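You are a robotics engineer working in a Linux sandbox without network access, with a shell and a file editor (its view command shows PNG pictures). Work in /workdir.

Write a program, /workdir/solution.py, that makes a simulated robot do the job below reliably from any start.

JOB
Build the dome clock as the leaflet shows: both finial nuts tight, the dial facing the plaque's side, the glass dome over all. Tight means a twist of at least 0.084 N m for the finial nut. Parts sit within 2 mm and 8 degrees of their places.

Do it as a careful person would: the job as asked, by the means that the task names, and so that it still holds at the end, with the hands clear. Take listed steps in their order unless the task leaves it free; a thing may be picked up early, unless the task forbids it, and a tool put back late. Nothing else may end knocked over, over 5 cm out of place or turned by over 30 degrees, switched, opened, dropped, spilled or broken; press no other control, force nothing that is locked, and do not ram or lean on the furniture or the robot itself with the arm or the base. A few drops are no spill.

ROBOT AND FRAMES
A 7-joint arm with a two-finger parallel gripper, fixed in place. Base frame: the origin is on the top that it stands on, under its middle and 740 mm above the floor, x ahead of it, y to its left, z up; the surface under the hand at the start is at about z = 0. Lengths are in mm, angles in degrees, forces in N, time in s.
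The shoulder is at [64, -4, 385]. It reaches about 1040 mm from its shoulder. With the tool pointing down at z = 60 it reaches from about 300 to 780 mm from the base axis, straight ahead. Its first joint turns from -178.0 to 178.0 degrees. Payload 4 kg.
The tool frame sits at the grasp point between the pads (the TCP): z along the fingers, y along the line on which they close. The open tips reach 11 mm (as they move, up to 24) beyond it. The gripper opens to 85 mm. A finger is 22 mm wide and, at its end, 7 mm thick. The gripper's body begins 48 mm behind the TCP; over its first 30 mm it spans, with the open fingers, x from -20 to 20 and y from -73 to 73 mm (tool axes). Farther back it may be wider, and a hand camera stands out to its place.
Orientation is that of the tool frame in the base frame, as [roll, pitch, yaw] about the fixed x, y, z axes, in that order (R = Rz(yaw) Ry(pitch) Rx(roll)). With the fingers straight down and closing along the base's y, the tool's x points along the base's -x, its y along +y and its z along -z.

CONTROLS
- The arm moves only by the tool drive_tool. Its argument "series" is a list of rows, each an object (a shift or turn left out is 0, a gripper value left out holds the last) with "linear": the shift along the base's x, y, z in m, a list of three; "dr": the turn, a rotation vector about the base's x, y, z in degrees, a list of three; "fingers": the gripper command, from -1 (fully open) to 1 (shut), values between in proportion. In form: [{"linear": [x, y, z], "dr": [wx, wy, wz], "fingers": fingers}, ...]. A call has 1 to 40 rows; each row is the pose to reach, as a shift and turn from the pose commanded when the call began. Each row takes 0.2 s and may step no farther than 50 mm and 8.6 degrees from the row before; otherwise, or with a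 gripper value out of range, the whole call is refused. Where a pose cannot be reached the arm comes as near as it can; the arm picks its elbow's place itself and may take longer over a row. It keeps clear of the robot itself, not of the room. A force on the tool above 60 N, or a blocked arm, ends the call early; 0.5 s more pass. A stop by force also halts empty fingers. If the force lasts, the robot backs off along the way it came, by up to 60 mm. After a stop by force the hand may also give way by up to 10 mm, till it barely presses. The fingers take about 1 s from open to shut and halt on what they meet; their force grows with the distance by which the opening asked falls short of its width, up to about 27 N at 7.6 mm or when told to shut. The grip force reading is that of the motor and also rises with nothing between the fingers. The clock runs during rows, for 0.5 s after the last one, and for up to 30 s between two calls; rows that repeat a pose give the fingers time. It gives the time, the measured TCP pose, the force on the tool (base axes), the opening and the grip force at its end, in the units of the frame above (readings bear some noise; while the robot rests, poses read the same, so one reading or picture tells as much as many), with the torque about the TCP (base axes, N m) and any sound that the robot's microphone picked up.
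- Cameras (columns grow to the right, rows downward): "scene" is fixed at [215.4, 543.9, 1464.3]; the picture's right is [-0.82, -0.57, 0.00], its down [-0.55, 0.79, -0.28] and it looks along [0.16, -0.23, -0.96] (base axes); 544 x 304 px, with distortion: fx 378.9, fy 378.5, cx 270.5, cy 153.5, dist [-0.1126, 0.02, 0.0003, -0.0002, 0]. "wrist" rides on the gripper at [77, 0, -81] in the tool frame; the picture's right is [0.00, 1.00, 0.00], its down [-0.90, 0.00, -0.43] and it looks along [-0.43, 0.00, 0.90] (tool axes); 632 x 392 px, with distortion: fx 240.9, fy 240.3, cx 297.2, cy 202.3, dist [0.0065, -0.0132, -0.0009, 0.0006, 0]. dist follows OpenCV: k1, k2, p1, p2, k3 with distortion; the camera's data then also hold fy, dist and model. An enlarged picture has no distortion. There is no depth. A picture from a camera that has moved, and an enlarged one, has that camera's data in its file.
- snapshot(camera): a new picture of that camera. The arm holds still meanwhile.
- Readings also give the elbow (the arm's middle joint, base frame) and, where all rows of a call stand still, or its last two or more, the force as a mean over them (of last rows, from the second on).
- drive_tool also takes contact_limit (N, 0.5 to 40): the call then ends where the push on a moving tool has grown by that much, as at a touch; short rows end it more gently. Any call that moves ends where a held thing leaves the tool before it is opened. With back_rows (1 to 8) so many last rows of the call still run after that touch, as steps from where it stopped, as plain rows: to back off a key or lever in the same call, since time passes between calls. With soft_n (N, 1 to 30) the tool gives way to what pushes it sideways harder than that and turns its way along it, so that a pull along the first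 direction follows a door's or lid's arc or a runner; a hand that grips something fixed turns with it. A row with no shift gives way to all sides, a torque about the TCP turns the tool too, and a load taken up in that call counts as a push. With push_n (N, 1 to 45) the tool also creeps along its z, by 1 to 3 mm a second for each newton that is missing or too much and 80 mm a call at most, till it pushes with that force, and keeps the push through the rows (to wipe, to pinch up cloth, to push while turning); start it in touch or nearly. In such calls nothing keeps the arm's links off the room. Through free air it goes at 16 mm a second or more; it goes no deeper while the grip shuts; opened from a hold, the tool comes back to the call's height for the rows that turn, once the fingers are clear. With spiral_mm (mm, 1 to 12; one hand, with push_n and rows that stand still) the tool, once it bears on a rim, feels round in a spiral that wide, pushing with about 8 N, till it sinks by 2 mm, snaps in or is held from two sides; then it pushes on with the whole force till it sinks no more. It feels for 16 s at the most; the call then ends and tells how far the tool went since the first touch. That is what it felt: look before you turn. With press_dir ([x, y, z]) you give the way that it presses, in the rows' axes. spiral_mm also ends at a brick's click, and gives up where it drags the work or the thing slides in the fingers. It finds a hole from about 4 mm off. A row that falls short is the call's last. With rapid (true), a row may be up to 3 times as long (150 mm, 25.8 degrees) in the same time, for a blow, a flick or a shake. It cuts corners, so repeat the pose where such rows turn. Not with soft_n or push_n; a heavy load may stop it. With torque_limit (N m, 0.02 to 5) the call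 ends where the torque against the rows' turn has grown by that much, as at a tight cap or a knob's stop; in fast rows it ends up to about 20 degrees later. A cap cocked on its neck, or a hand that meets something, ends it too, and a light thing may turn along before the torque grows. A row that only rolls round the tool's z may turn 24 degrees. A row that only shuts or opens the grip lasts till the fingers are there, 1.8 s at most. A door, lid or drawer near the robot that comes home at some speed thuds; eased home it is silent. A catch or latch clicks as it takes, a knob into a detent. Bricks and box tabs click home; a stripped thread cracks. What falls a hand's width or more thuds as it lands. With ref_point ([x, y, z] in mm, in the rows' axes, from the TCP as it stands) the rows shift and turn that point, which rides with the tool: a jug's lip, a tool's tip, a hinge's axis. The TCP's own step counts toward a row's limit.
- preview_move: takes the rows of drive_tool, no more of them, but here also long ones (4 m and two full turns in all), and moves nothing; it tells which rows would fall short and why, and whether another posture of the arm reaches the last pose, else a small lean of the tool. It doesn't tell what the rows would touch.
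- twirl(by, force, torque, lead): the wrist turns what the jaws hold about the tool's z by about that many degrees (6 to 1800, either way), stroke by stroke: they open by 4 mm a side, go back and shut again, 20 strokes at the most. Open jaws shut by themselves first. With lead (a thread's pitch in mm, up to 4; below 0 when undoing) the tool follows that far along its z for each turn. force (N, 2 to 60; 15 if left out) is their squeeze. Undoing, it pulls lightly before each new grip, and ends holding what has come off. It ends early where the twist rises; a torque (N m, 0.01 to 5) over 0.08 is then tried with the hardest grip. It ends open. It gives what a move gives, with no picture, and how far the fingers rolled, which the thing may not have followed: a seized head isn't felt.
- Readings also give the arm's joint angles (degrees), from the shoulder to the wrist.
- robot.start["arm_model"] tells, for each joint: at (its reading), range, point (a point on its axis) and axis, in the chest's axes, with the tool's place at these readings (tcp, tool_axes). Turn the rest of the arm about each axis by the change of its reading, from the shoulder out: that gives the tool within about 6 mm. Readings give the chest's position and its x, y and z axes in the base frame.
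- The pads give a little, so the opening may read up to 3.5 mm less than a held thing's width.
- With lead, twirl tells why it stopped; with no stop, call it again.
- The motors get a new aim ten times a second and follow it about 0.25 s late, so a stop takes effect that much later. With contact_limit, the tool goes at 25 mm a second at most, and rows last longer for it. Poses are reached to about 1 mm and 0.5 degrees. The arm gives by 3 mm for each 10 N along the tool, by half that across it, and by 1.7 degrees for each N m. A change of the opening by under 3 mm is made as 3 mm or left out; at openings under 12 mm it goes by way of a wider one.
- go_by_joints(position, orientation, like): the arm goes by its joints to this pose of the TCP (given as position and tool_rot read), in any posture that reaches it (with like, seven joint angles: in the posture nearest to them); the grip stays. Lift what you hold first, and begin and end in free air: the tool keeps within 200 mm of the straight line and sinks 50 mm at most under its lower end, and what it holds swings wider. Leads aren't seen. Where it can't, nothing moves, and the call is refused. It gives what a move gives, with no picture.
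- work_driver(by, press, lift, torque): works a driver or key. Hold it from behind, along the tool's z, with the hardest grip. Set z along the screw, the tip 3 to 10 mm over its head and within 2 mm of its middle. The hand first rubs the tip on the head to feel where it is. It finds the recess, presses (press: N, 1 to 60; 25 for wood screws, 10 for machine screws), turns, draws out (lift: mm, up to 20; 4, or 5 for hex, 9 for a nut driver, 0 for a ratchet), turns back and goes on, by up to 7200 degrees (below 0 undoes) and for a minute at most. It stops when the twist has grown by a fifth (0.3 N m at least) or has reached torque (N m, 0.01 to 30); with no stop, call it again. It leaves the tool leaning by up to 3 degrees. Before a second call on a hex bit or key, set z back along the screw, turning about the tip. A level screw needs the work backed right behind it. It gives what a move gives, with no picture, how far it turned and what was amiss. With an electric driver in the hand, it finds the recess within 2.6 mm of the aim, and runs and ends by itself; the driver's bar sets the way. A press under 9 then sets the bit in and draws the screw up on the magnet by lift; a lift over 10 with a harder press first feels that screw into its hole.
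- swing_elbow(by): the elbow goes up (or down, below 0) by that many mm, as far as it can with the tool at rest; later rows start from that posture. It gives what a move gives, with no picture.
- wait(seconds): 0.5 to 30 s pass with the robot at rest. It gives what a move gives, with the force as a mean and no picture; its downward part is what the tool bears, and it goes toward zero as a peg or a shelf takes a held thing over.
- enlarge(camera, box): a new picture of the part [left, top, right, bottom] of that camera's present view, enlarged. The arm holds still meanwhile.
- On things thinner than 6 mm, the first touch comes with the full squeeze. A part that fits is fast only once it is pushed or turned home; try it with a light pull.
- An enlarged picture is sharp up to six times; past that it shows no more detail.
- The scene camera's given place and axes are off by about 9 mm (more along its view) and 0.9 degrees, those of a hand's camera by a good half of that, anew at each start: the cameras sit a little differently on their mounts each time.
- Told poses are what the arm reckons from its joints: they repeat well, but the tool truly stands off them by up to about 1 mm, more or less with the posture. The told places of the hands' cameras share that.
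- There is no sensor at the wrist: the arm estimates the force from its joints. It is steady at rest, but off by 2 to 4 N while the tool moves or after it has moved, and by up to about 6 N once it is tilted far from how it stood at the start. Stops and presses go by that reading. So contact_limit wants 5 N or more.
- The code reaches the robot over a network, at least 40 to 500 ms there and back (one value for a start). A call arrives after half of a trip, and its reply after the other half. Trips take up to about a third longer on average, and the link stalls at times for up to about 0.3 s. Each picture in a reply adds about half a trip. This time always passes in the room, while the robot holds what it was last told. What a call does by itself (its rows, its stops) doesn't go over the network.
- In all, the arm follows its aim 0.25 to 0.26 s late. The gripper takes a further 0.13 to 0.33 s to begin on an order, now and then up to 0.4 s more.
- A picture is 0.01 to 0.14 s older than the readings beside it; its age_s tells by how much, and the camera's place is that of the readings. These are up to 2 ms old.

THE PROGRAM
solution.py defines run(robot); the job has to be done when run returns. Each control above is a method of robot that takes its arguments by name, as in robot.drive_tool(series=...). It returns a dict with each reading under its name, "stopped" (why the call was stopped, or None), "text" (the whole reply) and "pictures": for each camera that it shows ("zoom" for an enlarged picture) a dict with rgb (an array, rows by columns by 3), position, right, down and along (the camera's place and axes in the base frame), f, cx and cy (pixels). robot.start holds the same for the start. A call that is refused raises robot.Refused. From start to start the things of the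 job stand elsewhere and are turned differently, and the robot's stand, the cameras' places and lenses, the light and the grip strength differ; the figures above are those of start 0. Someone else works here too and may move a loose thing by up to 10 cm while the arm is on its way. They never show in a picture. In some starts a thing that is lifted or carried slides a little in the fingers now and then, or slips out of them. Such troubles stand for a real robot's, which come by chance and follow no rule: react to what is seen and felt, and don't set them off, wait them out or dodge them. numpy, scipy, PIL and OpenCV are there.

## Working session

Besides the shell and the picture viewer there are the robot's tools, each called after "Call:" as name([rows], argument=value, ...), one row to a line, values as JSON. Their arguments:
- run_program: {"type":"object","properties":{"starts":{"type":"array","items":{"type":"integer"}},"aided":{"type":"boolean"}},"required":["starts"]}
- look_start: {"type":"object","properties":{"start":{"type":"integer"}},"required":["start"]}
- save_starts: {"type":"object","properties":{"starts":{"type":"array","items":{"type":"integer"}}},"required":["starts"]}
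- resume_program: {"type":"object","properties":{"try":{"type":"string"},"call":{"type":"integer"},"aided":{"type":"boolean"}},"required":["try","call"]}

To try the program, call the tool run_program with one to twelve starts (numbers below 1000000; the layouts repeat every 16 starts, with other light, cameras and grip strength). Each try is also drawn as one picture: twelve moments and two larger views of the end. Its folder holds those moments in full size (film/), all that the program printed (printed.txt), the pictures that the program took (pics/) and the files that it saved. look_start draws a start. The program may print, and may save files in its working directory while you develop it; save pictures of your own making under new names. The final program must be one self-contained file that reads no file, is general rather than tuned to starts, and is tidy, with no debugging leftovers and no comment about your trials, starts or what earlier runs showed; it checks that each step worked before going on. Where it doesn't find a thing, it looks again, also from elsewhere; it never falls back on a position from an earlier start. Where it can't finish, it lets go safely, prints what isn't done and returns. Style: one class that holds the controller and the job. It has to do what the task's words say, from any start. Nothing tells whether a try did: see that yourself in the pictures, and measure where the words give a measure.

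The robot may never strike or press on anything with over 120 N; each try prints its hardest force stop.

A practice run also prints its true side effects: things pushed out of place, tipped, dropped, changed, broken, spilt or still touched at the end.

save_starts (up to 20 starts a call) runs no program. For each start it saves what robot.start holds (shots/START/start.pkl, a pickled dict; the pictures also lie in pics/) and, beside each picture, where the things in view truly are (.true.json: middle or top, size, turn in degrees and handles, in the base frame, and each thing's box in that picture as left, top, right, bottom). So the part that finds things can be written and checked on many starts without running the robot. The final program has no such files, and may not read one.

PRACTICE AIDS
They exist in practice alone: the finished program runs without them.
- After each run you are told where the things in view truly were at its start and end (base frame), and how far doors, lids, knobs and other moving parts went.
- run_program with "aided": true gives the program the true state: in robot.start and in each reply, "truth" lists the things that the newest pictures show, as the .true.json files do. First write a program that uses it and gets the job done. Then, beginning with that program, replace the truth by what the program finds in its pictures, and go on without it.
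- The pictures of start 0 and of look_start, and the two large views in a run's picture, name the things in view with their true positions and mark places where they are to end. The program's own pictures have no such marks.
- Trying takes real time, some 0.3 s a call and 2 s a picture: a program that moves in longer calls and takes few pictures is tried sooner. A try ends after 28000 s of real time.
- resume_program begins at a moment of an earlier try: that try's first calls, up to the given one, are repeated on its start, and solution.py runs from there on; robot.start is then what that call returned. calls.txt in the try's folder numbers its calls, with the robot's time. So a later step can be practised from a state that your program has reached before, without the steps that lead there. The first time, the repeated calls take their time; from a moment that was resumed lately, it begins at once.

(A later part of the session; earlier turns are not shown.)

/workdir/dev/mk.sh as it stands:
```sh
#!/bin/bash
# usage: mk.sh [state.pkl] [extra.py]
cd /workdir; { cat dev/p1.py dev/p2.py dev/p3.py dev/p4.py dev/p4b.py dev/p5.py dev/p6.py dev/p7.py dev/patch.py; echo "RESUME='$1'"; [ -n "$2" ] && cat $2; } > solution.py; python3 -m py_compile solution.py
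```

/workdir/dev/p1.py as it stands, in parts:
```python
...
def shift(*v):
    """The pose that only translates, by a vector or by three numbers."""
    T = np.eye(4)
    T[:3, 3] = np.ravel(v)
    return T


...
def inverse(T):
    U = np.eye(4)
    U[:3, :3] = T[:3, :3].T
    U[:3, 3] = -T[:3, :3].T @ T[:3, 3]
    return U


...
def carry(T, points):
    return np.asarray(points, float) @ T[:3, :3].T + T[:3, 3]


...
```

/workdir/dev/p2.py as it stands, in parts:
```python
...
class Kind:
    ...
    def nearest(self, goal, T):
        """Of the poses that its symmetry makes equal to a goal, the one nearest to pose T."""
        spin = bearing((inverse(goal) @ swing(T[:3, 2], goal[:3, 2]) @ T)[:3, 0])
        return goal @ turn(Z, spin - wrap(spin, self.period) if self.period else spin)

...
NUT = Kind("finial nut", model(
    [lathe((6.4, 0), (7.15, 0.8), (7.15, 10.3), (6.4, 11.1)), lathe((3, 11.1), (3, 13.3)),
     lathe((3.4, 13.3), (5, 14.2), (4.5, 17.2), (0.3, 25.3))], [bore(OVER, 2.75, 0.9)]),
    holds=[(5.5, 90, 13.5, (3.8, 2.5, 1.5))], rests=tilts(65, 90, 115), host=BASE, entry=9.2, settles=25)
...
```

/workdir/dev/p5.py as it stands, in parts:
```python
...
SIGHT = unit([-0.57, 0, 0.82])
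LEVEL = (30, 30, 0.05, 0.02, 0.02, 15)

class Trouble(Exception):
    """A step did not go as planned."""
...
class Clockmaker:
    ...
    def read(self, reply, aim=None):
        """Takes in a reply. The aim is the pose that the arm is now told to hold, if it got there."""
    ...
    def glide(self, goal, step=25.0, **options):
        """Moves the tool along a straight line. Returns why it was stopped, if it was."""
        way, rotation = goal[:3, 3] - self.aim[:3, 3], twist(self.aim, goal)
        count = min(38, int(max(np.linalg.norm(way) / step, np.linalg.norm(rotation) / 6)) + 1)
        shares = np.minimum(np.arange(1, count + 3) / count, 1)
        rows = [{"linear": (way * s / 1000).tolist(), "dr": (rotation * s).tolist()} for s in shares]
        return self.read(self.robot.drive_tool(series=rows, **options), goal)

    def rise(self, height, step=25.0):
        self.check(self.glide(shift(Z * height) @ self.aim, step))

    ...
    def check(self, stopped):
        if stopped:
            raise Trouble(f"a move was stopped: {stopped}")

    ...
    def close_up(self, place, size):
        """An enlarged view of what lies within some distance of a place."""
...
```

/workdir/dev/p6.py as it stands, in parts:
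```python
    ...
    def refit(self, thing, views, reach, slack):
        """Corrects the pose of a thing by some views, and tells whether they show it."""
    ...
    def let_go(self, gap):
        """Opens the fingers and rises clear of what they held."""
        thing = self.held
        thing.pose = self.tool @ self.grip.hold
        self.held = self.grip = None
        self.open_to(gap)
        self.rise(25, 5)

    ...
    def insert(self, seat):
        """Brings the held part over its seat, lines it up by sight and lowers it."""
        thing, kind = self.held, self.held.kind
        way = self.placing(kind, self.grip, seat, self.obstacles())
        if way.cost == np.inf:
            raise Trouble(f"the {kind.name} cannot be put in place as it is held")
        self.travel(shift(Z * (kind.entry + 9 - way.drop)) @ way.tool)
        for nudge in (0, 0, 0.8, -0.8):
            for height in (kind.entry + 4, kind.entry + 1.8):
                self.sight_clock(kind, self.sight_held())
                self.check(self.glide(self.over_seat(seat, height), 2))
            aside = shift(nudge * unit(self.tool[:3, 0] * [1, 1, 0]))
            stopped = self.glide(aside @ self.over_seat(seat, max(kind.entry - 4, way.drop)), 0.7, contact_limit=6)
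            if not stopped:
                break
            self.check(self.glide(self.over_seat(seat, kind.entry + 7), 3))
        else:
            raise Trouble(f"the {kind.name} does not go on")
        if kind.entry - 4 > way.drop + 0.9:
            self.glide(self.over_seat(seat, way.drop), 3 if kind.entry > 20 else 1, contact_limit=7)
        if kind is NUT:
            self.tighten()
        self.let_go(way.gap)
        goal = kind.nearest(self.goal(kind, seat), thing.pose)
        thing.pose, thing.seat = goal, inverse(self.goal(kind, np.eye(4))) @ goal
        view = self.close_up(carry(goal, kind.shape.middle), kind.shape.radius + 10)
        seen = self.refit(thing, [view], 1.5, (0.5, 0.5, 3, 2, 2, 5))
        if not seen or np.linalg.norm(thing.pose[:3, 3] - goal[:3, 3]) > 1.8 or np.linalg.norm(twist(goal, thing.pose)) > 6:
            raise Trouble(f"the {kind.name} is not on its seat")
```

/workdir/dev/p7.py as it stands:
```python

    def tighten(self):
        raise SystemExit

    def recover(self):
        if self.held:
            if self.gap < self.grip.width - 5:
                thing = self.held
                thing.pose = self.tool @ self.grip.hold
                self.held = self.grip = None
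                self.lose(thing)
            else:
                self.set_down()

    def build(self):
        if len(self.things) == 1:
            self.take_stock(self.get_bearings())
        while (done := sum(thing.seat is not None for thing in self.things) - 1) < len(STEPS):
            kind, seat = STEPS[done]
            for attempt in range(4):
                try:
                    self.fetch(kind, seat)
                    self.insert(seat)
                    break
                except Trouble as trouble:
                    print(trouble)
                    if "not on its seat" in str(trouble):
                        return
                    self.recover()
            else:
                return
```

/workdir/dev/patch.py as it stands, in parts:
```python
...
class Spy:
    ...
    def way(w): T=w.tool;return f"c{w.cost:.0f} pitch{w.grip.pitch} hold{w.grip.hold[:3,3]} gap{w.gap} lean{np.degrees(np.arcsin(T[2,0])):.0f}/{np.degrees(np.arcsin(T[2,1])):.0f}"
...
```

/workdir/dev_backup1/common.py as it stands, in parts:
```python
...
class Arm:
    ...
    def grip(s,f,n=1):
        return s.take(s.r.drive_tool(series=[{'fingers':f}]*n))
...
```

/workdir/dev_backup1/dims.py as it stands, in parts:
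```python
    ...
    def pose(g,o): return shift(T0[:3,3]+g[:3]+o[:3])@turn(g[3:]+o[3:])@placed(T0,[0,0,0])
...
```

View /workdir/pics/leaf.png

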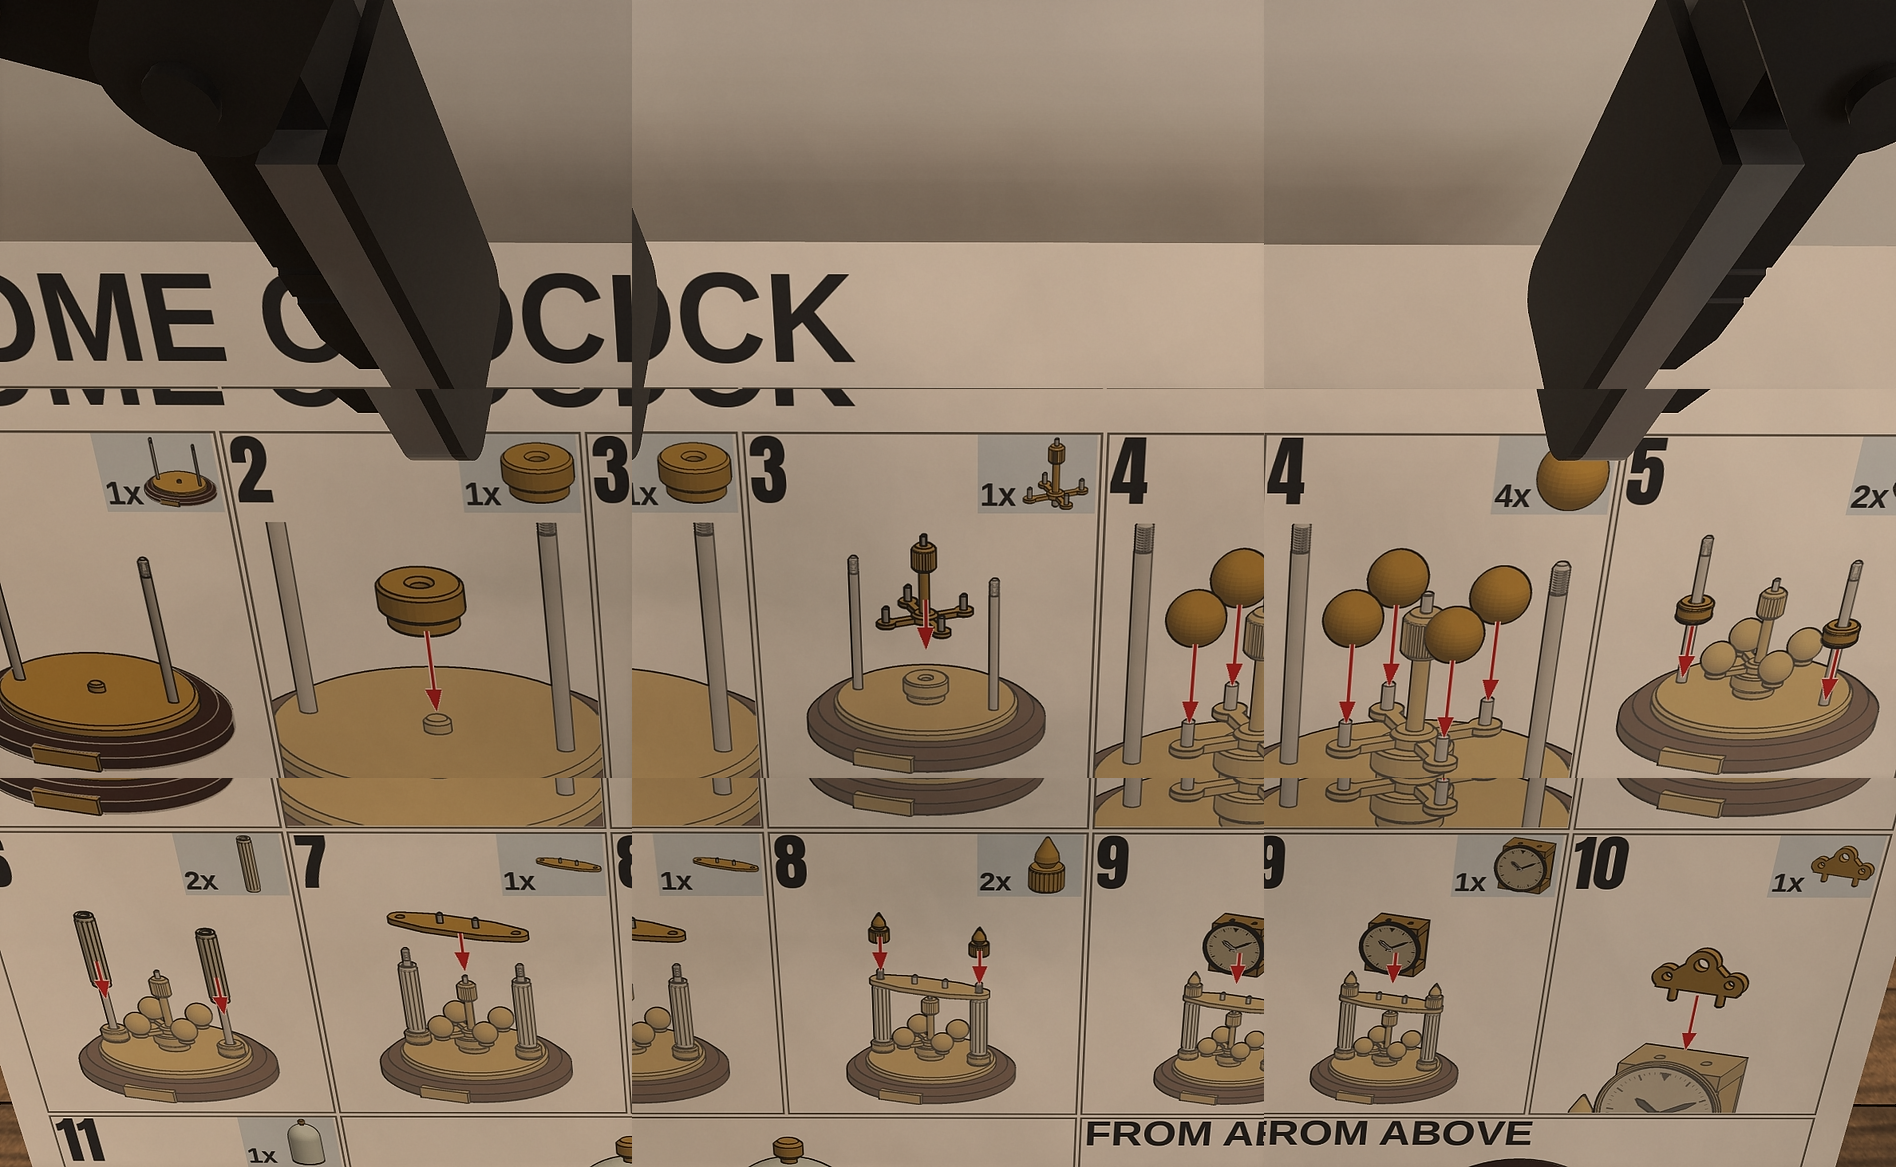

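```bash
cd /workdir && python3 - <<'E'
import re
s=open('dev/p7.py').read()
s=s.replace('''    def tighten(self):
        raise SystemExit
''','''    def tighten(self, seat):
        """Screws the held nut down until it stands on its seat and no longer yields to the tightening torque."""
        nut, hold = self.held, self.grip.hold
        nut.pose = self.tool @ hold
        self.held = self.grip = None
        for _ in range(8):
            reply = self.robot.twirl(by=1200, force=20, torque=TORQUE, lead=PITCH)
            stopped = self.read(reply)
            goal = self.goal(NUT, seat)
            nut.pose = shift(Z * max(nut.pose[2, 3] - goal[2, 3] - PITCH * reply["fingers rolled"] / 360, 0)) @ goal
            if not self.refit(nut, [self.close_up(carry(nut.pose, 8 * Z), 22)], 4, (0.3, 0.3, 5, 1, 1, 0.01)):
                raise Trouble("the finial nut is not seen on its rod")
            if stopped and "twist" in stopped and reply["fingers rolled"] < 20:
                return
            self.check(self.glide(shift(Z) @ NUT.nearest(nut.pose, self.tool @ hold) @ inverse(hold), 2, contact_limit=7))
        raise Trouble("the finial nut does not come tight")
''')
open('dev/p7.py','w').write(s)
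s=open('dev/p6.py').read()
s=s.replace('''            self.tighten()
        self.let_go(way.gap)
''','''            self.tighten(seat)
            self.rise(25, 5)
        else:
            self.let_go(way.gap)
''')
open('dev/p6.py','w').write(s)
s=open('dev/p5.py').read()
s=s.replace("LEVEL = (30","TORQUE, PITCH = 0.13, 0.8\nLEVEL = (30")
open('dev/p5.py','w').write(s)
E
ls runs/019_start0/state_*; bash dev/mk.sh /workdir/runs/019_start0/state_1171.pkl
```

```text
runs/019_start0/state_1041.pkl
runs/019_start0/state_1055.pkl
runs/019_start0/state_1074.pkl
runs/019_start0/state_1088.pkl
runs/019_start0/state_1103.pkl
runs/019_start0/state_1136.pkl
runs/019_start0/state_1171.pkl
runs/019_start0/state_1182.pkl
runs/019_start0/state_890.pkl
```

```bash
cd /workdir && sed -i 's/^                    self.fetch(kind, seat)$/                    if not self.held:\n                        self.fetch(kind, seat)/' dev/p7.py && bash dev/mk.sh /workdir/runs/019_start0/state_1171.pkl
```

```text
(no output)
```

Call:
resume_program(try="019_start0", call=1171, aided=true)

```text
start 0: the program ran to its end; ended at 3041 s after 283 calls; force stops 0; side effects: none; picture: runs/021_start0/film.png
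truly, at the start (base frame, mm): dome clock base middle [486.0, 109.0, 50.0], turned -45.0 degrees; guard cup middle [626.0, 142.0, 7.0], turned 10.0 degrees; pendulum carrier middle [629.0, 357.0, 38.0], turned 113.0 degrees; pendulum ball middle [706.0, 404.0, 8.0], turned -39.0 degrees; pendulum ball middle [370.0, 238.0, 8.0], turned 60.0 degrees; pendulum ball middle [523.0, 470.0, 8.0], turned 22.0 degrees; pendulum ball middle [471.0, 386.0, 8.0], turned 162.0 degrees; column plinth middle [440.0, 239.0, 5.0], turned 80.0 degrees; fluted column middle [668.0, 272.0, 37.0], turned -135.0 degrees; column plinth middle [407.0, 194.0, 5.0], turned 137.0 degrees; fluted column middle [615.0, 219.0, 37.0], turned -135.0 degrees; clock platform middle [295.0, 51.0, 25.0], turned -135.0 degrees; dome clock movement middle [300.0, 298.0, 27.0], turned -152.0 degrees; dial crest middle [307.0, -22.0, 27.0], turned -135.0 degrees; glass dome middle [304.0, -209.0, 89.0], turned -170.0 degrees; finial nut middle [453.0, -45.0, 7.0], turned -30.0 degrees
truly, at the end (base frame, mm): dome clock base middle [485.0, 109.0, 50.0], turned -45.0 degrees; guard cup middle [486.0, 110.0, 27.0], turned 39.0 degrees; pendulum carrier middle [487.0, 110.0, 54.0], turned 131.0 degrees; pendulum ball middle [485.0, 88.0, 44.0], turned -180.0 degrees; pendulum ball middle [464.0, 111.0, 44.0], turned 44.0 degrees; column plinth middle [458.0, 137.0, 25.0], turned 57.0 degrees; fluted column middle [458.0, 137.0, 58.0], turned -132.0 degrees; column plinth middle [514.0, 82.0, 25.0], turned 32.0 degrees; fluted column middle [513.0, 82.0, 58.0], turned -152.0 degrees; clock platform middle [486.0, 110.0, 91.0], turned 135.0 degrees; dome clock movement middle [484.0, 108.0, 117.0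], turned -44.0 degrees; dial crest middle [486.0, 110.0, 146.0], turned 135.0 degrees; glass dome middle [486.0, 109.0, 103.0], turned -110.0 degrees; finial nut middle [458.0, 137.0, 102.0], turned -69.0 degrees; finial nut middle [514.0, 82.0, 102.0], turned 7.0 degrees; leaflet middle [635.0, -41.0, 133.0], turned -135.0 degrees
the finial nut does not come tight
the finial nut is no longer where it was
the glass dome is not on its seat
calls 1454 cpu 23
```

```bash
cd /workdir && grep -v ' \. drive\|off aim\| \. go_by' runs/021_start0/log.txt | sed 's/TEXT clock.*fingers rolled/TEXT rolled/' | cut -c1-210
```

```text
[1171] == insert finial nut cpu 1
[1175]   fit settle finial nut [1175] d [0. 0. 0.] w [0. 0. 0.] share 0.00 len 0
[1175]   fit settle finial nut [1175] d [0. 0. 0.] w [0. 0. 0.] share 0.00 len 0
[1175]   fit settle finial nut [1175] d [0. 0. 0.] w [0. 0. 0.] share 0.00 len 0
[1175]   fit settle finial nut [1175] d [0. 0. 0.] w [0. 0. 0.] share 0.00 len 0
[1175]   fit settle finial nut [1175] d [0. 0. 0.] w [0. 0. 0.] share 0.00 len 0
[1175]   fit settle finial nut [1175] d [0. 0. 0.] w [0. 0. 0.] share 0.00 len 0
[1175]   fit settle finial nut [1175] d [0. 0. 0.] w [0. 0. 0.] share 0.00 len 0
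[1175]   fit settle finial nut [1175] d [0. 0. 0.] w [0. 0. 0.] share 0.00 len 0
[1175]   fit settle finial nut [1175] d [0. 0. 0.] w [0. 0. 0.] share 0.00 len 0
[1175]   fit settle finial nut [1175] d [0. 0. 0.] w [0. 0. 0.] share 0.00 len 0
[1175]   fit settle finial nut [1175] d [0. 0. 0.] w [0. 0. 0.] share 0.00 len 0
[1175]   fit settle finial nut [1175] d [0. 0. 0.] w [0. 0. 0.] share 0.00 len 0
[1175]   fit settle finial nut [1175] d [0. 0. 0.] w [0. 0. 0.] share 0.00 len 0
[1175]   fit settle finial nut [1175] d [0. 0. 0.] w [0. 0. 0.] share 0.00 len 0
[1175]   fit settle finial nut [1175] d [0. 0. 0.] w [0. 0. 0.] share 0.00 len 0
[1175]   fit settle finial nut [1175] d [0. 0. 0.] w [0. 0. 0.] share 0.00 len 0
[1175]   fit settle finial nut [1175] d [-3.3   0.29 -0.29] w [ -0.02 -12.68   0.01] share 0.00 len 0
[1175]   fit settle finial nut [1175] d [-0.46  0.03 -1.87] w [-0.   -6.03  0.  ] share 0.39 len 3
[1175]   fit settle finial nut [1175] d [ 1.93  0.01 -1.92] w [-0.   17.99  0.  ] share 0.44 len 4
[1175]   fit settle finial nut [1175] d [0. 0. 0.] w [0. 0. 0.] share 0.00 len 0
[1175]   fit settle finial nut [1175] d [0. 0. 0.] w [0. 0. 0.] share 0.00 len 0
[1175]   fit settle finial nut [1175] d [0. 0. 0.] w [0. 0. 0.] share 0.00 len 0
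[1175]   fit settle finial nut [1175] d [ 0.29  0.01 -6.23] w [-0.    5.59  0.  ] share 0.28 len 2
[1175]   fit settle finial nut [1175] d [ 3.8   0.98 -2.88] w [-0.09  2.95  0.04] share 0.45 len 12
[1175]   fit settle finial nut [1175] d [-0.19 -0.05 -4.24] w [  0.   -10.73  -0.  ] share 0.20 len 8
[1175]   fit settle finial nut [1175] d [0. 0. 0.] w [0. 0. 0.] share 0.00 len 0
[1175]   fit settle finial nut [1175] d [0. 0. 0.] w [0. 0. 0.] share 0.00 len 0
[1175]   fit settle finial nut [1175] d [0. 0. 0.] w [0. 0. 0.] share 0.00 len 0
[1175]   fit settle finial nut [1175] d [0. 0. 0.] w [0. 0. 0.] share 0.00 len 0
[1175]   fit settle finial nut [1175] d [0. 0. 0.] w [0. 0. 0.] share 0.00 len 0
[1175]   fit settle finial nut [1175] d [0. 0. 0.] w [0. 0. 0.] share 0.00 len 0
[1175]   fit settle finial nut [1175] d [0. 0. 0.] w [0. 0. 0.] share 0.00 len 0
[1175]   fit settle finial nut [1175] d [0. 0. 0.] w [0. 0. 0.] share 0.00 len 0
[1175]   fit settle finial nut [1175] d [0. 0. 0.] w [0. 0. 0.] share 0.00 len 0
[1175]   fit settle finial nut [1175] d [0. 0. 0.] w [0. 0. 0.] share 0.00 len 0
[1175]   fit settle finial nut [1175] d [0. 0. 0.] w [0. 0. 0.] share 0.00 len 0
[1175]   fit settle finial nut [1175] d [0. 0. 0.] w [0. 0. 0.] share 0.00 len 0
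[1176]   fit refit base [1176] d [-0.78  0.49  0.24] w [-0.    0.01 -0.15] share 0.75 len 849
[1176]   fit refit base [1175] d [-0.09 -0.01  0.  ] w [0. 0. 0.] share 0.64 len 163
[1178]   fit settle finial nut [1178] d [-0.5  -0.03 -0.46] w [-0.    0.77  0.  ] share 0.17 len 4
[1178]   fit settle finial nut [1178] d [ 1.43 -0.04 -1.94] w [ 0.   11.26 -0.  ] share 0.14 len 4
[1178]   fit settle finial nut [1178] d [-1.83 -0.01  1.11] w [ 0.   -8.17 -0.  ] share 0.30 len 8
[1178]   fit settle finial nut [1178] d [ 2.11  0.04 -2.17] w [-0.   14.53  0.  ] share 0.23 len 5
[1178]   fit settle finial nut [1178] d [ 0.21 -0.02 -4.9 ] w [ 0.   3.9 -0. ] share 0.30 len 7
[1178]   fit settle finial nut [1178] d [-11.22   0.52  20.73] w [-0.12 17.88  0.14] share 0.00 len 0
[1178]   fit settle finial nut [1178] d [ 0.59  0.04 -2.93] w [  0.   -11.61  -0.  ] share 0.05 len 3
[1178]   fit settle finial nut [1178] d [-2.65  0.01  3.01] w [-0.   -2.88  0.  ] share 0.13 len 1
[1178]   fit settle finial nut [1178] d [-4.67  0.01  5.01] w [ -0.   -14.87   0.  ] share 0.12 len 1
[1178]   fit settle finial nut [1178] d [-0.26  0.01  1.46] w [-0.    9.13 -0.  ] share 0.13 len 1
[1178]   fit settle finial nut [1178] d [-2.05 -0.   -5.57] w [  0.  -24.7  -0. ] share 0.05 len 3
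[1178]   fit settle finial nut [1178] d [ 3.74  0.02 -4.33] w [ 0.   -5.54 -0.  ] share 0.11 len 8
[1178]   fit settle finial nut [1178] d [ 3.75  0.04 -6.76] w [-0.   1.2  0. ] share 0.04 len 3
[1178]   fit settle finial nut [1178] d [-2.7   0.1   1.94] w [ 0.  -4.4 -0. ] share 0.05 len 4
[1178]   fit settle finial nut [1178] d [-3.86 -0.02  2.47] w [ 0.   -8.68 -0.  ] share 0.03 len 1
[1178]   fit settle finial nut [1178] d [ 0.35 -0.01  0.53] w [ 0.    6.58 -0.  ] share 0.05 len 3
[1178]   fit settle finial nut [1178] d [ 0.66  0.06 -1.43] w [ 0.    0.21 -0.  ] share 0.07 len 5
[1178]   fit settle finial nut [1178] d [ 0.78  0.12 -1.25] w [0.  1.2 0. ] share 0.11 len 9
[1178]   fit settle finial nut [1178] d [-6.56  0.19 -3.15] w [  0.02 -32.05   0.02] share 0.12 len 6
[1178]   fit settle finial nut [1178] d [-15.58  -1.46  33.89] w [-0.08 35.13  0.2 ] share 0.00 len 0
[1178]   fit settle finial nut [1178] d [-3.98  0.06  5.6 ] w [ 0.   -4.69  0.  ] share 0.15 len 7
[1178]   fit settle finial nut [1178] d [ 0.87 -0.03  4.13] w [-0.   10.28 -0.  ] share 0.01 len 0
[1178]   fit settle finial nut [1178] d [-0.25 -0.06 -4.01] w [ -0.01 -11.93  -0.  ] share 0.09 len 7
[1178]   fit settle finial nut [1178] d [-1.39  0.1  -3.37] w [  0.  -11.8   0. ] share 0.07 len 5
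[1178]   fit settle finial nut [1178] d [ 0.64  0.43 -4.43] w [-0.03 -2.55 -0.  ] share 0.10 len 8
[1178]   fit settle finial nut [1178] d [ 1.35  0.01 -1.  ] w [-0.   -2.84  0.  ] share 0.13 len 1
[1178]   fit settle finial nut [1178] d [-0.7   0.    1.07] w [ -0.   -15.42  -0.  ] share 0.14 len 2
[1178]   fit settle finial nut [1178] d [ 3.68  0.02 -2.57] w [-0.    9.11 -0.  ] share 0.15 len 1
[1178]   fit settle finial nut [1178] d [10.69 -0.   -9.82] w [ 0.   43.08 -0.01] share 0.10 len 4
[1178]   fit settle finial nut [1178] d [-0.93  0.01 -3.  ] w [ -0.   -15.84   0.  ] share 0.12 len 2
[1178]   fit settle finial nut [1178] d [ 3.74  0.01 -6.54] w [-0.    9.14 -0.  ] share 0.13 len 1
[1178]   fit settle finial nut [1178] d [0. 0. 0.] w [0. 0. 0.] share 0.00 len 0
[1178]   fit settle finial nut [1178] d [-5.41  0.04  1.83] w [ -0.   -15.99   0.  ] share 0.00 len 0
[1178]   fit settle finial nut [1178] d [0. 0. 0.] w [0. 0. 0.] share 0.00 len 0
[1178]   fit settle finial nut [1178] d [ 1.35  0.01 -9.  ] w [-0.   -2.86  0.  ] share 0.13 len 1
[1178]   fit settle finial nut [1178] d [ 2.08  0.03 -6.76] w [-0.   -8.28  0.  ] share 0.30 len 8
[1178]   fit settle finial nut [1178] d [ 8.6  -0.01 -7.86] w [-0.   9.5 -0. ] share 0.00 len 0
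[1179]   fit refit base [1179] d [ 0.33 -0.1  -0.07] w [-0.01 -0.01  0.15] share 0.77 len 807
[1179]   fit refit base [1178] d [ 0.04  0.01 -0.03] w [ 0.01 -0.01  0.01] share 0.55 len 108
[1182] == tighten  cpu 3
[1183]  . twirl 0 {'by': 1200, 'force': 20, 'torque': 0.13, 'lead': 0.8} [515.2, 81.0, 124.0] [179.9, 18.3, -74.9] F [-1.4, -1.0, 3.1] g 0.0 STOP the jaws are shut, and hold nothing
[1183]    TEXT rolled: 0.0 | strokes: 0 | stopped: the jaws are shut, and hold nothing
[1184]   fit refit finial nut [1184] d [-0.02  0.01  1.36] w [ 0.01  0.03 -0.  ] share 0.39 len 7
[1186]  . twirl 0 {'by': 1200, 'force': 20, 'torque': 0.13, 'lead': 0.8} [514.4, 81.6, 126.0] [179.9, 18.3, -74.9] F [-1.1, -0.6, 2.0] g 0.0 STOP the jaws are shut, and hold nothing
[1186]    TEXT rolled: 0.0 | strokes: 0 | stopped: the jaws are shut, and hold nothing
[1187]   fit refit finial nut [1187] d [-0.06  0.    0.15] w [0.04 0.06 0.  ] share 0.37 len 11
[1189]  . twirl 0 {'by': 1200, 'force': 20, 'torque': 0.13, 'lead': 0.8} [515.1, 80.8, 126.0] [179.9, 18.3, -74.9] F [-1.5, -0.3, 2.2] g 0.0 STOP the jaws are shut, and hold nothing
[1189]    TEXT rolled: 0.0 | strokes: 0 | stopped: the jaws are shut, and hold nothing
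[1190]   fit refit finial nut [1190] d [-0.01  0.    0.18] w [0.01 0.01 0.  ] share 0.35 len 8
[1192]  . twirl 0 {'by': 1200, 'force': 20, 'torque': 0.13, 'lead': 0.8} [515.3, 82.4, 126.9] [179.9, 18.3, -74.9] F [-2.1, -1.3, 1.2] g 0.0 STOP the jaws are shut, and hold nothing
[1192]    TEXT rolled: 0.0 | strokes: 0 | stopped: the jaws are shut, and hold nothing
[1193]   fit refit finial nut [1193] d [ 0.   -0.02 -0.12] w [-0.07 -0.01 -0.  ] share 0.24 len 8
[1195]  . twirl 0 {'by': 1200, 'force': 20, 'torque': 0.13, 'lead': 0.8} [515.1, 81.2, 126.8] [179.9, 18.3, -74.9] F [-1.8, -0.7, 1.4] g 0.0 STOP the jaws are shut, and hold nothing
[1195]    TEXT rolled: 0.0 | strokes: 0 | stopped: the jaws are shut, and hold nothing
[1196]   fit refit finial nut [1196] d [0.01 0.01 0.26] w [ 0.02 -0.01  0.  ] share 0.37 len 10
[1198]  . twirl 0 {'by': 1200, 'force': 20, 'torque': 0.13, 'lead': 0.8} [515.1, 81.2, 126.8] [179.9, 18.3, -74.9] F [-1.9, -0.7, 1.4] g 0.0 STOP the jaws are shut, and hold nothing
[1198]    TEXT rolled: 0.0 | strokes: 0 | stopped: the jaws are shut, and hold nothing
[1199]   fit refit finial nut [1199] d [0.02 0.01 0.  ] w [ 0.02 -0.03  0.  ] share 0.38 len 10
[1201]  . twirl 0 {'by': 1200, 'force': 20, 'torque': 0.13, 'lead': 0.8} [514.6, 81.5, 126.8] [179.9, 18.3, -74.9] F [-1.5, -1.2, 1.5] g 0.0 STOP the jaws are shut, and hold nothing
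[1201]    TEXT rolled: 0.0 | strokes: 0 | stopped: the jaws are shut, and hold nothing
[1202]   fit refit finial nut [1202] d [-0.04 -0.01 -0.48] w [-0.01  0.05 -0.  ] share 0.25 len 7
[1204]  . twirl 0 {'by': 1200, 'force': 20, 'torque': 0.13, 'lead': 0.8} [514.4, 81.8, 125.9] [179.9, 18.3, -74.9] F [-1.7, -0.8, 1.7] g 0.0 STOP the jaws are shut, and hold nothing
[1204]    TEXT rolled: 0.0 | strokes: 0 | stopped: the jaws are shut, and hold nothing
[1205]   fit refit finial nut [1205] d [-0.03 -0.02  0.25] w [-0.05  0.02 -0.  ] share 0.36 len 10
[1206] !! TROUBLE in tighten the finial nut does not come tight
[1206] !! TROUBLE in insert the finial nut does not come tight
[1206] == recover  cpu 3
[1206] == fetch finial nut cpu 3
[1206] == pick finial nut [513.72  82.39  94.06] tilt 0 c5 pitch0 hold[-0.    0.   26.19] gap22.5 lean-0/0 cpu 4
[1216]   fit refit finial nut [1213, 1216] d [-1.67 -0.61  0.25] w [0. 0. 0.] share 0.06 len 7
[1216] !! TROUBLE in pick the finial nut is no longer where it was
[1216] !! TROUBLE in fetch the finial nut is no longer where it was
[1216] == recover  cpu 4
[1216] == fetch finial nut cpu 4
[1216] == pick finial nut [286.44 115.28  15.87] tilt 90 c103 pitch30 hold[-4.25  0.   26.75] gap22.5 lean60/-0 cpu 5
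[1227]   fit refit finial nut [1224, 1227] d [ 0.37  0.08 -0.13] w [-0.21 -0.31 -0.  ] share 0.52 len 40
[1232]   fit settle finial nut [1232] d [-0.2  -0.1   0.24] w [-0.05 -1.46  0.02] share 0.60 len 67
[1232] == set_down  cpu 6
[1251]   recognise [1244, 1247, 1251] finial nut [321.95 444.62  13.  ] tilt 0 share 0.65
[1251] == pick finial nut [321.95 444.62   0.35] tilt 0 c6 pitch0 hold[-0.    0.   26.19] gap22.5 lean0/-0 cpu 8
[1260]   fit refit finial nut [1257, 1260] d [ 0.3   0.65 -0.2 ] w [-0.   -0.01  0.  ] share 0.67 len 81
[1265]   fit settle finial nut [1265] d [-0.27  0.14 -0.06] w [-0.01 -0.46  0.  ] share 0.79 len 65
[1265] == insert finial nut cpu 9
[1269]   fit settle finial nut [1269] d [-0.08 -0.26  0.01] w [-0.02 -0.08  0.  ] share 0.74 len 61
[1270]   fit refit base [1270] d [ 0.63 -0.39  0.05] w [ 0.   -0.01 -0.02] share 0.81 len 938
[1270]   fit refit base [1269] d [-0.01  0.22 -0.06] w [-0.01  0.    0.11] share 0.79 len 6
[1272]   fit settle finial nut [1272] d [-0.06 -0.32  0.04] w [-0.01 -0.2   0.  ] share 0.77 len 63
[1273]   fit refit base [1273] d [-0.08 -0.21 -0.29] w [ 0.01 -0.01  0.19] share 0.82 len 923
[1273]   fit refit base [1272] d [0. 0. 0.] w [0. 0. 0.] share 0.00 len 0
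[1276]    TEXT clock: 2373.0 | position: [514.2, 81.7, 120.9] | tool_rot: [179.8, -0.7, 134.9] | contact_force: [-0.2, -0.9, 2.9] | wrist_torque: [0.19, -0.12, 0.15] | finger_gap: 13.4 | gripper_force: 27.1 | j
[1276] == tighten  cpu 10
[1277]  . twirl 0 {'by': 1200, 'force': 20, 'torque': 0.13, 'lead': 0.8} [514.6, 82.1, 119.7] [179.3, -0.8, -175.6] F [-2.1, -0.2, 0.2] g 21.8
[1277]    TEXT rolled: 1030.0 | strokes: 6
[1278]   fit refit finial nut [1278] d [ 0.01  0.43 -0.74] w [ 0.01 -0.27 -0.  ] share 0.72 len 88
[1280]  . twirl 0 {'by': 1200, 'force': 20, 'torque': 0.13, 'lead': 0.8} [514.1, 82.0, 117.3] [179.8, -0.1, 164.4] F [-2.1, -0.7, 0.6] g 21.8
[1280]    TEXT rolled: 920.0 | strokes: 6
[1281]   fit refit finial nut [1281] d [ 0.03 -0.08  0.46] w [-0.15 -0.26 -0.  ] share 0.69 len 85
[1283]  . twirl 0 {'by': 1200, 'force': 20, 'torque': 0.13, 'lead': 0.8} [514.5, 81.7, 116.9] [-179.9, 0.9, -44.6] F [-1.4, -1.9, -0.1] g 21.8 STOP the twist at the wrist rose to the torque asked for
[1283]    TEXT rolled: 193.0 | strokes: 4 | stopped: the twist at the wrist rose to the torque asked for
[1284]   fit refit finial nut [1284] d [-0.49 -0.64 -0.38] w [-0.25 -0.1   0.  ] share 0.72 len 80
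[1286]  . twirl 0 {'by': 1200, 'force': 20, 'torque': 0.13, 'lead': 0.8} [513.8, 82.1, 116.6] [-179.7, -0.8, -49.4] F [-1.9, -1.1, 0.9] g 21.8 STOP the twist at the wrist rose to the torque asked for
[1286]    TEXT rolled: 2.0 | strokes: 2 | stopped: the twist at the wrist rose to the torque asked for
[1287]   fit refit finial nut [1287] d [-0.63 -0.54  0.19] w [-0.03  0.05 -0.  ] share 0.73 len 88
[1289]   fit refit finial nut [1289] d [-0.79 -0.43  0.37] w [0.5 0.2 0. ] share 0.72 len 87
[1289] == fetch finial nut cpu 11
[1289] == search finial nut [320.15 440.18  14.82] cpu 11
[1317]   recognise [1309, 1313, 1317] finial nut [300.54 433.53  12.94] tilt 0 share 0.64
[1317] == pick finial nut [300.54 433.53   0.29] tilt 0 c6 pitch0 hold[-0.    0.   26.19] gap22.5 lean-0/-0 cpu 13
[1328]   fit refit finial nut [1325, 1328] d [-0.08 -0.29  0.02] w [0.   0.01 0.  ] share 0.68 len 81
[1333]   fit settle finial nut [1333] d [-0.27  0.5   0.11] w [-0.   -0.91  0.  ] share 0.81 len 75
[1333] == insert finial nut cpu 14
[1337]   fit settle finial nut [1337] d [-0.11  0.25 -0.04] w [-0.03 -0.    0.  ] share 0.78 len 73
[1338]   fit refit base [1338] d [-0.18 -0.64  0.14] w [-0.   -0.   -1.29] share 0.81 len 927
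[1338]   fit refit base [1337] d [-0.15 -0.2   0.01] w [ 0.01 -0.    0.17] share 0.63 len 4
[1340]   fit settle finial nut [1340] d [-0.15  0.32 -0.16] w [-0.03  0.01  0.  ] share 0.78 len 73
[1341]   fit refit base [1341] d [-0.21  0.21  0.39] w [0.01 0.   0.4 ] share 0.79 len 880
[1341]   fit refit base [1340] d [-0.37  0.07  0.11] w [0.   0.02 0.  ] share 0.88 len 4
[1344]    TEXT clock: 2664.7 | position: [457.9, 137.2, 121.1] | tool_rot: [179.7, -0.5, -29.5] | contact_force: [-0.7, -0.4, 1.7] | wrist_torque: [0.1, -0.25, 0.04] | finger_gap: 14.1 | gripper_force: 26.4 | j
[1344] == tighten  cpu 15
[1345]  . twirl 0 {'by': 1200, 'force': 20, 'torque': 0.13, 'lead': 0.8} [457.7, 137.0, 119.0] [-179.8, -0.1, 160.4] F [-0.9, -0.6, 1.9] g 21.8
[1345]    TEXT rolled: 890.0 | strokes: 6
[1346]   fit refit finial nut [1346] d [0.37 0.48 0.47] w [-0.19 -0.32 -0.  ] share 0.74 len 92
[1348]  . twirl 0 {'by': 1200, 'force': 20, 'torque': 0.13, 'lead': 0.8} [458.3, 136.7, 119.8] [179.4, 0.4, 160.3] F [-0.2, -0.2, 1.4] g 21.8
[1348]    TEXT rolled: 900.0 | strokes: 6
[1349]   fit refit finial nut [1349] d [0.39 0.61 0.12] w [-0.16 -0.33 -0.  ] share 0.73 len 89
[1351]  . twirl 0 {'by': 1200, 'force': 20, 'torque': 0.13, 'lead': 0.8} [458.5, 136.4, 118.4] [-179.6, 0.0, -48.5] F [-1.5, -1.2, 0.8] g 21.8 STOP the twist at the wrist rose to the torque asked for
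[1351]    TEXT rolled: 373.0 | strokes: 5 | stopped: the twist at the wrist rose to the torque asked for
[1352]   fit refit finial nut [1352] d [-0.14 -0.26 -0.06] w [-0.25 -0.26 -0.  ] share 0.76 len 79
[1354]  . twirl 0 {'by': 1200, 'force': 20, 'torque': 0.13, 'lead': 0.8} [458.1, 137.2, 117.8] [179.9, -0.9, -54.2] F [-1.7, -0.2, 0.5] g 21.8 STOP the twist at the wrist rose to the torque asked for
[1354]    TEXT rolled: 2.0 | strokes: 2 | stopped: the twist at the wrist rose to the torque asked for
[1355]   fit refit finial nut [1355] d [-0.13 -0.09  0.11] w [-0.08  0.11  0.  ] share 0.72 len 88
[1357]   fit refit finial nut [1357] d [-0.11 -0.03 -0.38] w [-0.19 -0.27 -0.  ] share 0.68 len 69
[1357] == fetch movement cpu 16
[1357] == pick movement [301.81 295.79   0.17] tilt 0 c8 pitch0 hold[-0.    0.   55.14] gap53 lean0/0 cpu 16
[1367]   fit refit movement [1364, 1367] d [0.15 0.73 0.83] w [ 0.04  0.02 -0.35] share 0.47 len 223
[1372]   fit settle movement [1372] d [ 0.51 -0.12  0.23] w [ 0.16  0.34 -0.08] share 0.50 len 203
[1372] == insert movement cpu 16
[1379]   fit settle movement [1379] d [-0.3   0.17  0.18] w [ 0.04 -0.04 -0.08] share 0.51 len 200
[1380]   fit refit base [1380] d [ 0.48  0.77 -0.09] w [ 0.   -0.    0.23] share 0.72 len 598
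[1380]   fit refit platform [1379] d [-0.17  0.19 -0.01] w [-0.   -0.01  0.3 ] share 0.75 len 129
[1382]   fit settle movement [1382] d [ 0.29 -0.18  0.11] w [-0.02  0.09 -0.01] share 0.52 len 204
[1383]   fit refit base [1383] d [-0.27 -0.35  0.  ] w [0.   0.   0.23] share 0.76 len 618
[1383]   fit refit platform [1382] d [-0.06  0.09 -0.  ] w [ 0.   -0.   -0.15] share 0.80 len 136
[1389]   fit refit movement [1389] d [-0.24 -0.15  0.09] w [-0.24  0.13  0.14] share 0.57 len 245
[1389] == fetch crest cpu 18
[1389] == pick crest [306.1  -22.95  20.13] tilt 0 c17 pitch-5 hold[-0.44  0.   24.92] gap47 lean5/0 cpu 18
[1403]   fit refit crest [1400, 1403] d [ 1.2  -0.11  0.42] w [ 0.   0.  -0.3] share 0.60 len 117
[1408]   fit settle crest [1408] d [0.51 0.22 0.28] w [-0.03  0.41  0.03] share 0.56 len 125
[1408] == insert crest cpu 19
[1413]   fit settle crest [1413] d [-0.49  0.22 -0.43] w [ 0.27  0.07 -0.27] share 0.42 len 98
[1414]   fit refit base [1414] d [ 0.24 -0.56  0.15] w [-0.01 -0.01 -0.3 ] share 0.85 len 648
[1414]   fit refit movement [1413] d [ 0.19 -0.05 -0.09] w [0.   0.01 0.34] share 0.84 len 102
[1416]   fit settle crest [1416] d [-0.12  0.21 -0.13] w [ 0.2  -0.03 -0.2 ] share 0.45 len 105
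[1417]   fit refit base [1417] d [-0.34 -0.23 -0.15] w [-0.   0.   0.1] share 0.84 len 628
[1417]   fit refit movement [1416] d [ 0.08  0.12 -0.12] w [-0.    0.    0.06] share 0.77 len 80
[1423]   fit refit crest [1423] d [-0.09  0.11 -0.34] w [-0.01 -0.09 -0.6 ] share 0.53 len 84
[1423] == fetch glass dome cpu 20
[1423] == pick glass dome [ 302.96 -209.98    0.  ] tilt 0 c7 pitch0 hold[ -0.     0.   186.78] gap30.5 lean0/-0 cpu 21
[1435]   fit refit glass dome [1432, 1435] d [ 1.42  0.24 -0.73] w [-0.05  0.02  0.  ] share 0.52 len 453
[1440]   fit settle glass dome [1440] d [0.19 0.06 0.12] w [-0.05  0.03 -0.  ] share 0.52 len 398
[1440] == insert glass dome cpu 21
[1444]   fit settle glass dome [1444] d [ 0.22 -0.2   0.07] w [ 0.2   0.04 -0.  ] share 0.46 len 354
[1445]   fit refit base [1445] d [ 0.27  0.89 -0.37] w [-0.01  0.01  0.13] share 0.66 len 716
[1445]   fit refit base [1444] d [-0.11 -0.47 -0.11] w [-0.02  0.    0.02] share 0.59 len 624
[1447]   fit settle glass dome [1447] d [0.23 0.07 0.1 ] w [ 0.05  0.07 -0.01] share 0.49 len 379
[1448]   fit refit base [1448] d [ 0.01  0.71 -0.16] w [-0.01  0.01 -0.1 ] share 0.70 len 735
[1448]   fit refit base [1447] d [-0.05 -0.43 -0.08] w [-0.01 -0.    0.02] share 0.59 len 607
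[1454]   fit refit glass dome [1454] d [ 0.96 -0.05  1.67] w [ 0.19 -0.31  0.  ] share 0.58 len 378
[1454] !! TROUBLE in insert the glass dome is not on its seat
```

View /workdir/runs/021_start0/film.png

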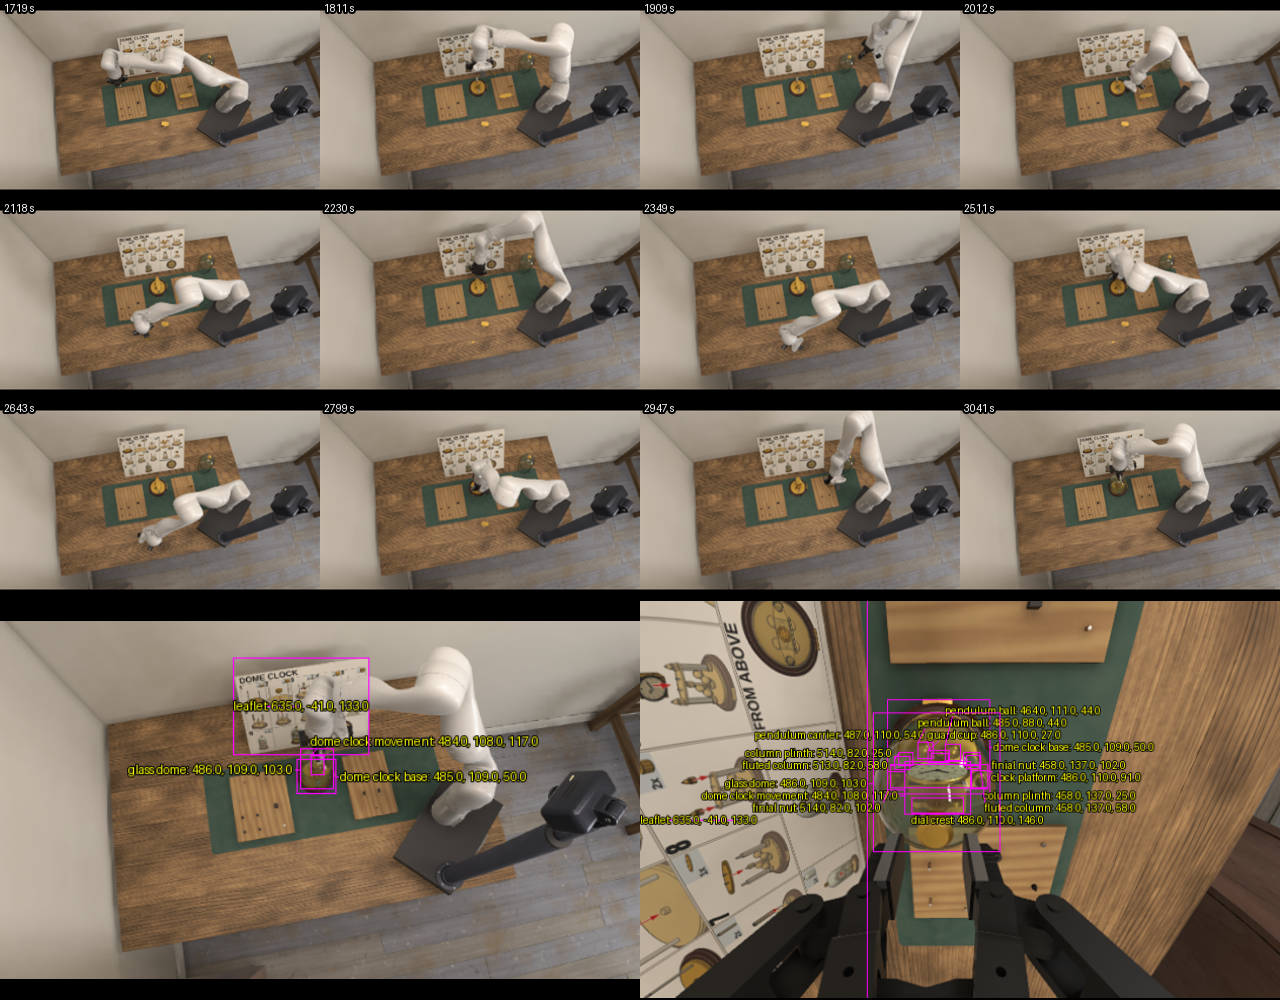

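```bash
cd /workdir && head -12 runs/021_start0/log.txt | cut -c1-260; grep -n '^\[144[89]\]\|^\[145' runs/021_start0/log.txt | cut -c1-200;  grep -n '^\[138[3-9]\]\|^\[141[7-9]\]\|^\[142[0-3]\]' runs/021_start0/log.txt | grep drive | cut -c1-200
```

```text
[1171] == insert finial nut cpu 1
[1172]  . drive 7  [304.6, 437.4, 152.5] [-180.0, 0.0, -29.8] F [-1.8, -0.1, 0.8] g 0.0
[1173]  . go_by 0  [514.7, 81.9, 149.9] [-180.0, -0.2, -75.1] F [-1.4, -1.0, 1.5] g 0.0
[1174]  . drive 3  [514.0, 82.6, 133.6] [-180.0, -0.3, -75.0] F [-2.0, 0.0, 1.9] g 0.0
[1175]   off aim [-0.66 -0.22  0.04] [0.24 0.17 0.18]
[1175]   fit settle finial nut [1175] d [0. 0. 0.] w [0. 0. 0.] share 0.00 len 0
[1175]   fit settle finial nut [1175] d [0. 0. 0.] w [0. 0. 0.] share 0.00 len 0
[1175]   fit settle finial nut [1175] d [0. 0. 0.] w [0. 0. 0.] share 0.00 len 0
[1175]   fit settle finial nut [1175] d [0. 0. 0.] w [0. 0. 0.] share 0.00 len 0
[1175]   fit settle finial nut [1175] d [0. 0. 0.] w [0. 0. 0.] share 0.00 len 0
[1175]   fit settle finial nut [1175] d [0. 0. 0.] w [0. 0. 0.] share 0.00 len 0
[1175]   fit settle finial nut [1175] d [0. 0. 0.] w [0. 0. 0.] share 0.00 len 0
422:[1448]   off aim [-0.31  0.34  0.21] [-0.18 -0.13 -0.  ]
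423:[1448]   fit refit base [1448] d [ 0.01  0.71 -0.16] w [-0.01  0.01 -0.1 ] share 0.70 len 735
424:[1448]   fit refit base [1447] d [-0.05 -0.43 -0.08] w [-0.01 -0.    0.02] share 0.59 len 607
425:[1449]  . drive 4  [485.9, 108.2, 348.3] [179.9, 0.2, -135.1] F [-1.5, -0.7, -0.4] g 22.1
426:[1450]  . drive 11 {'contact_limit': 6} [486.5, 108.5, 342.6] [179.9, 0.2, -135.1] F [-0.9, -1.1, -1.1] g 22.1
427:[1451]  . drive 40 {'contact_limit': 7} [486.8, 108.2, 201.4] [179.8, 0.2, -135.1] F [-2.7, -0.6, -1.6] g 22.1
428:[1452]  . drive 1  [487.0, 108.2, 201.8] [179.9, 0.3, -135.0] F [-1.8, -1.2, 1.8] g 31.4
429:[1453]  . drive 8  [486.6, 108.2, 226.3] [179.8, 0.2, -135.0] F [-2.1, -0.9, 0.4] g 31.4
430:[1454]   fit refit glass dome [1454] d [ 0.96 -0.05  1.67] w [ 0.19 -0.31  0.  ] share 0.58 len 378
431:[1454] !! TROUBLE in insert the glass dome is not on its seat
342:[1384]  . drive 4  [486.4, 109.2, 155.3] [179.9, 0.3, -134.2] F [-2.2, -1.6, -0.4] g 44.2
343:[1385]  . drive 11 {'contact_limit': 6} [485.7, 108.8, 149.3] [179.7, 0.2, -134.2] F [-3.0, -0.4, 1.0] g 44.2
344:[1386]  . drive 6 {'contact_limit': 7} [485.6, 108.9, 146.2] [179.8, 0.3, -134.2] F [-1.8, -0.9, 0.6] g 44.2
345:[1387]  . drive 1  [485.7, 108.9, 146.3] [179.9, 0.3, -134.2] F [-1.5, -1.1, 1.8] g 53.8
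346:[1388]  . drive 8  [486.4, 108.6, 171.5] [179.8, 0.3, -134.2] F [-1.8, -1.1, 0.0] g 53.8
385:[1418]  . drive 4  [484.1, 107.9, 171.5] [179.7, -4.1, 45.3] F [-1.6, -0.4, 2.6] g 37.8
386:[1419]  . drive 11 {'contact_limit': 6} [484.1, 107.8, 165.8] [179.7, -4.1, 45.3] F [-1.2, 0.5, 2.7] g 37.8
387:[1420]  . drive 4 {'contact_limit': 7} [484.0, 107.8, 164.6] [179.7, -4.1, 45.3] F [-0.8, 0.2, 2.6] g 37.8
388:[1421]  . drive 1  [483.9, 107.9, 164.7] [179.2, -4.0, 45.3] F [-1.7, -0.2, 2.0] g 47.7
389:[1422]  . drive 8  [484.1, 108.2, 189.4] [179.2, -4.0, 45.3] F [-2.0, -0.7, 0.2] g 47.7
```

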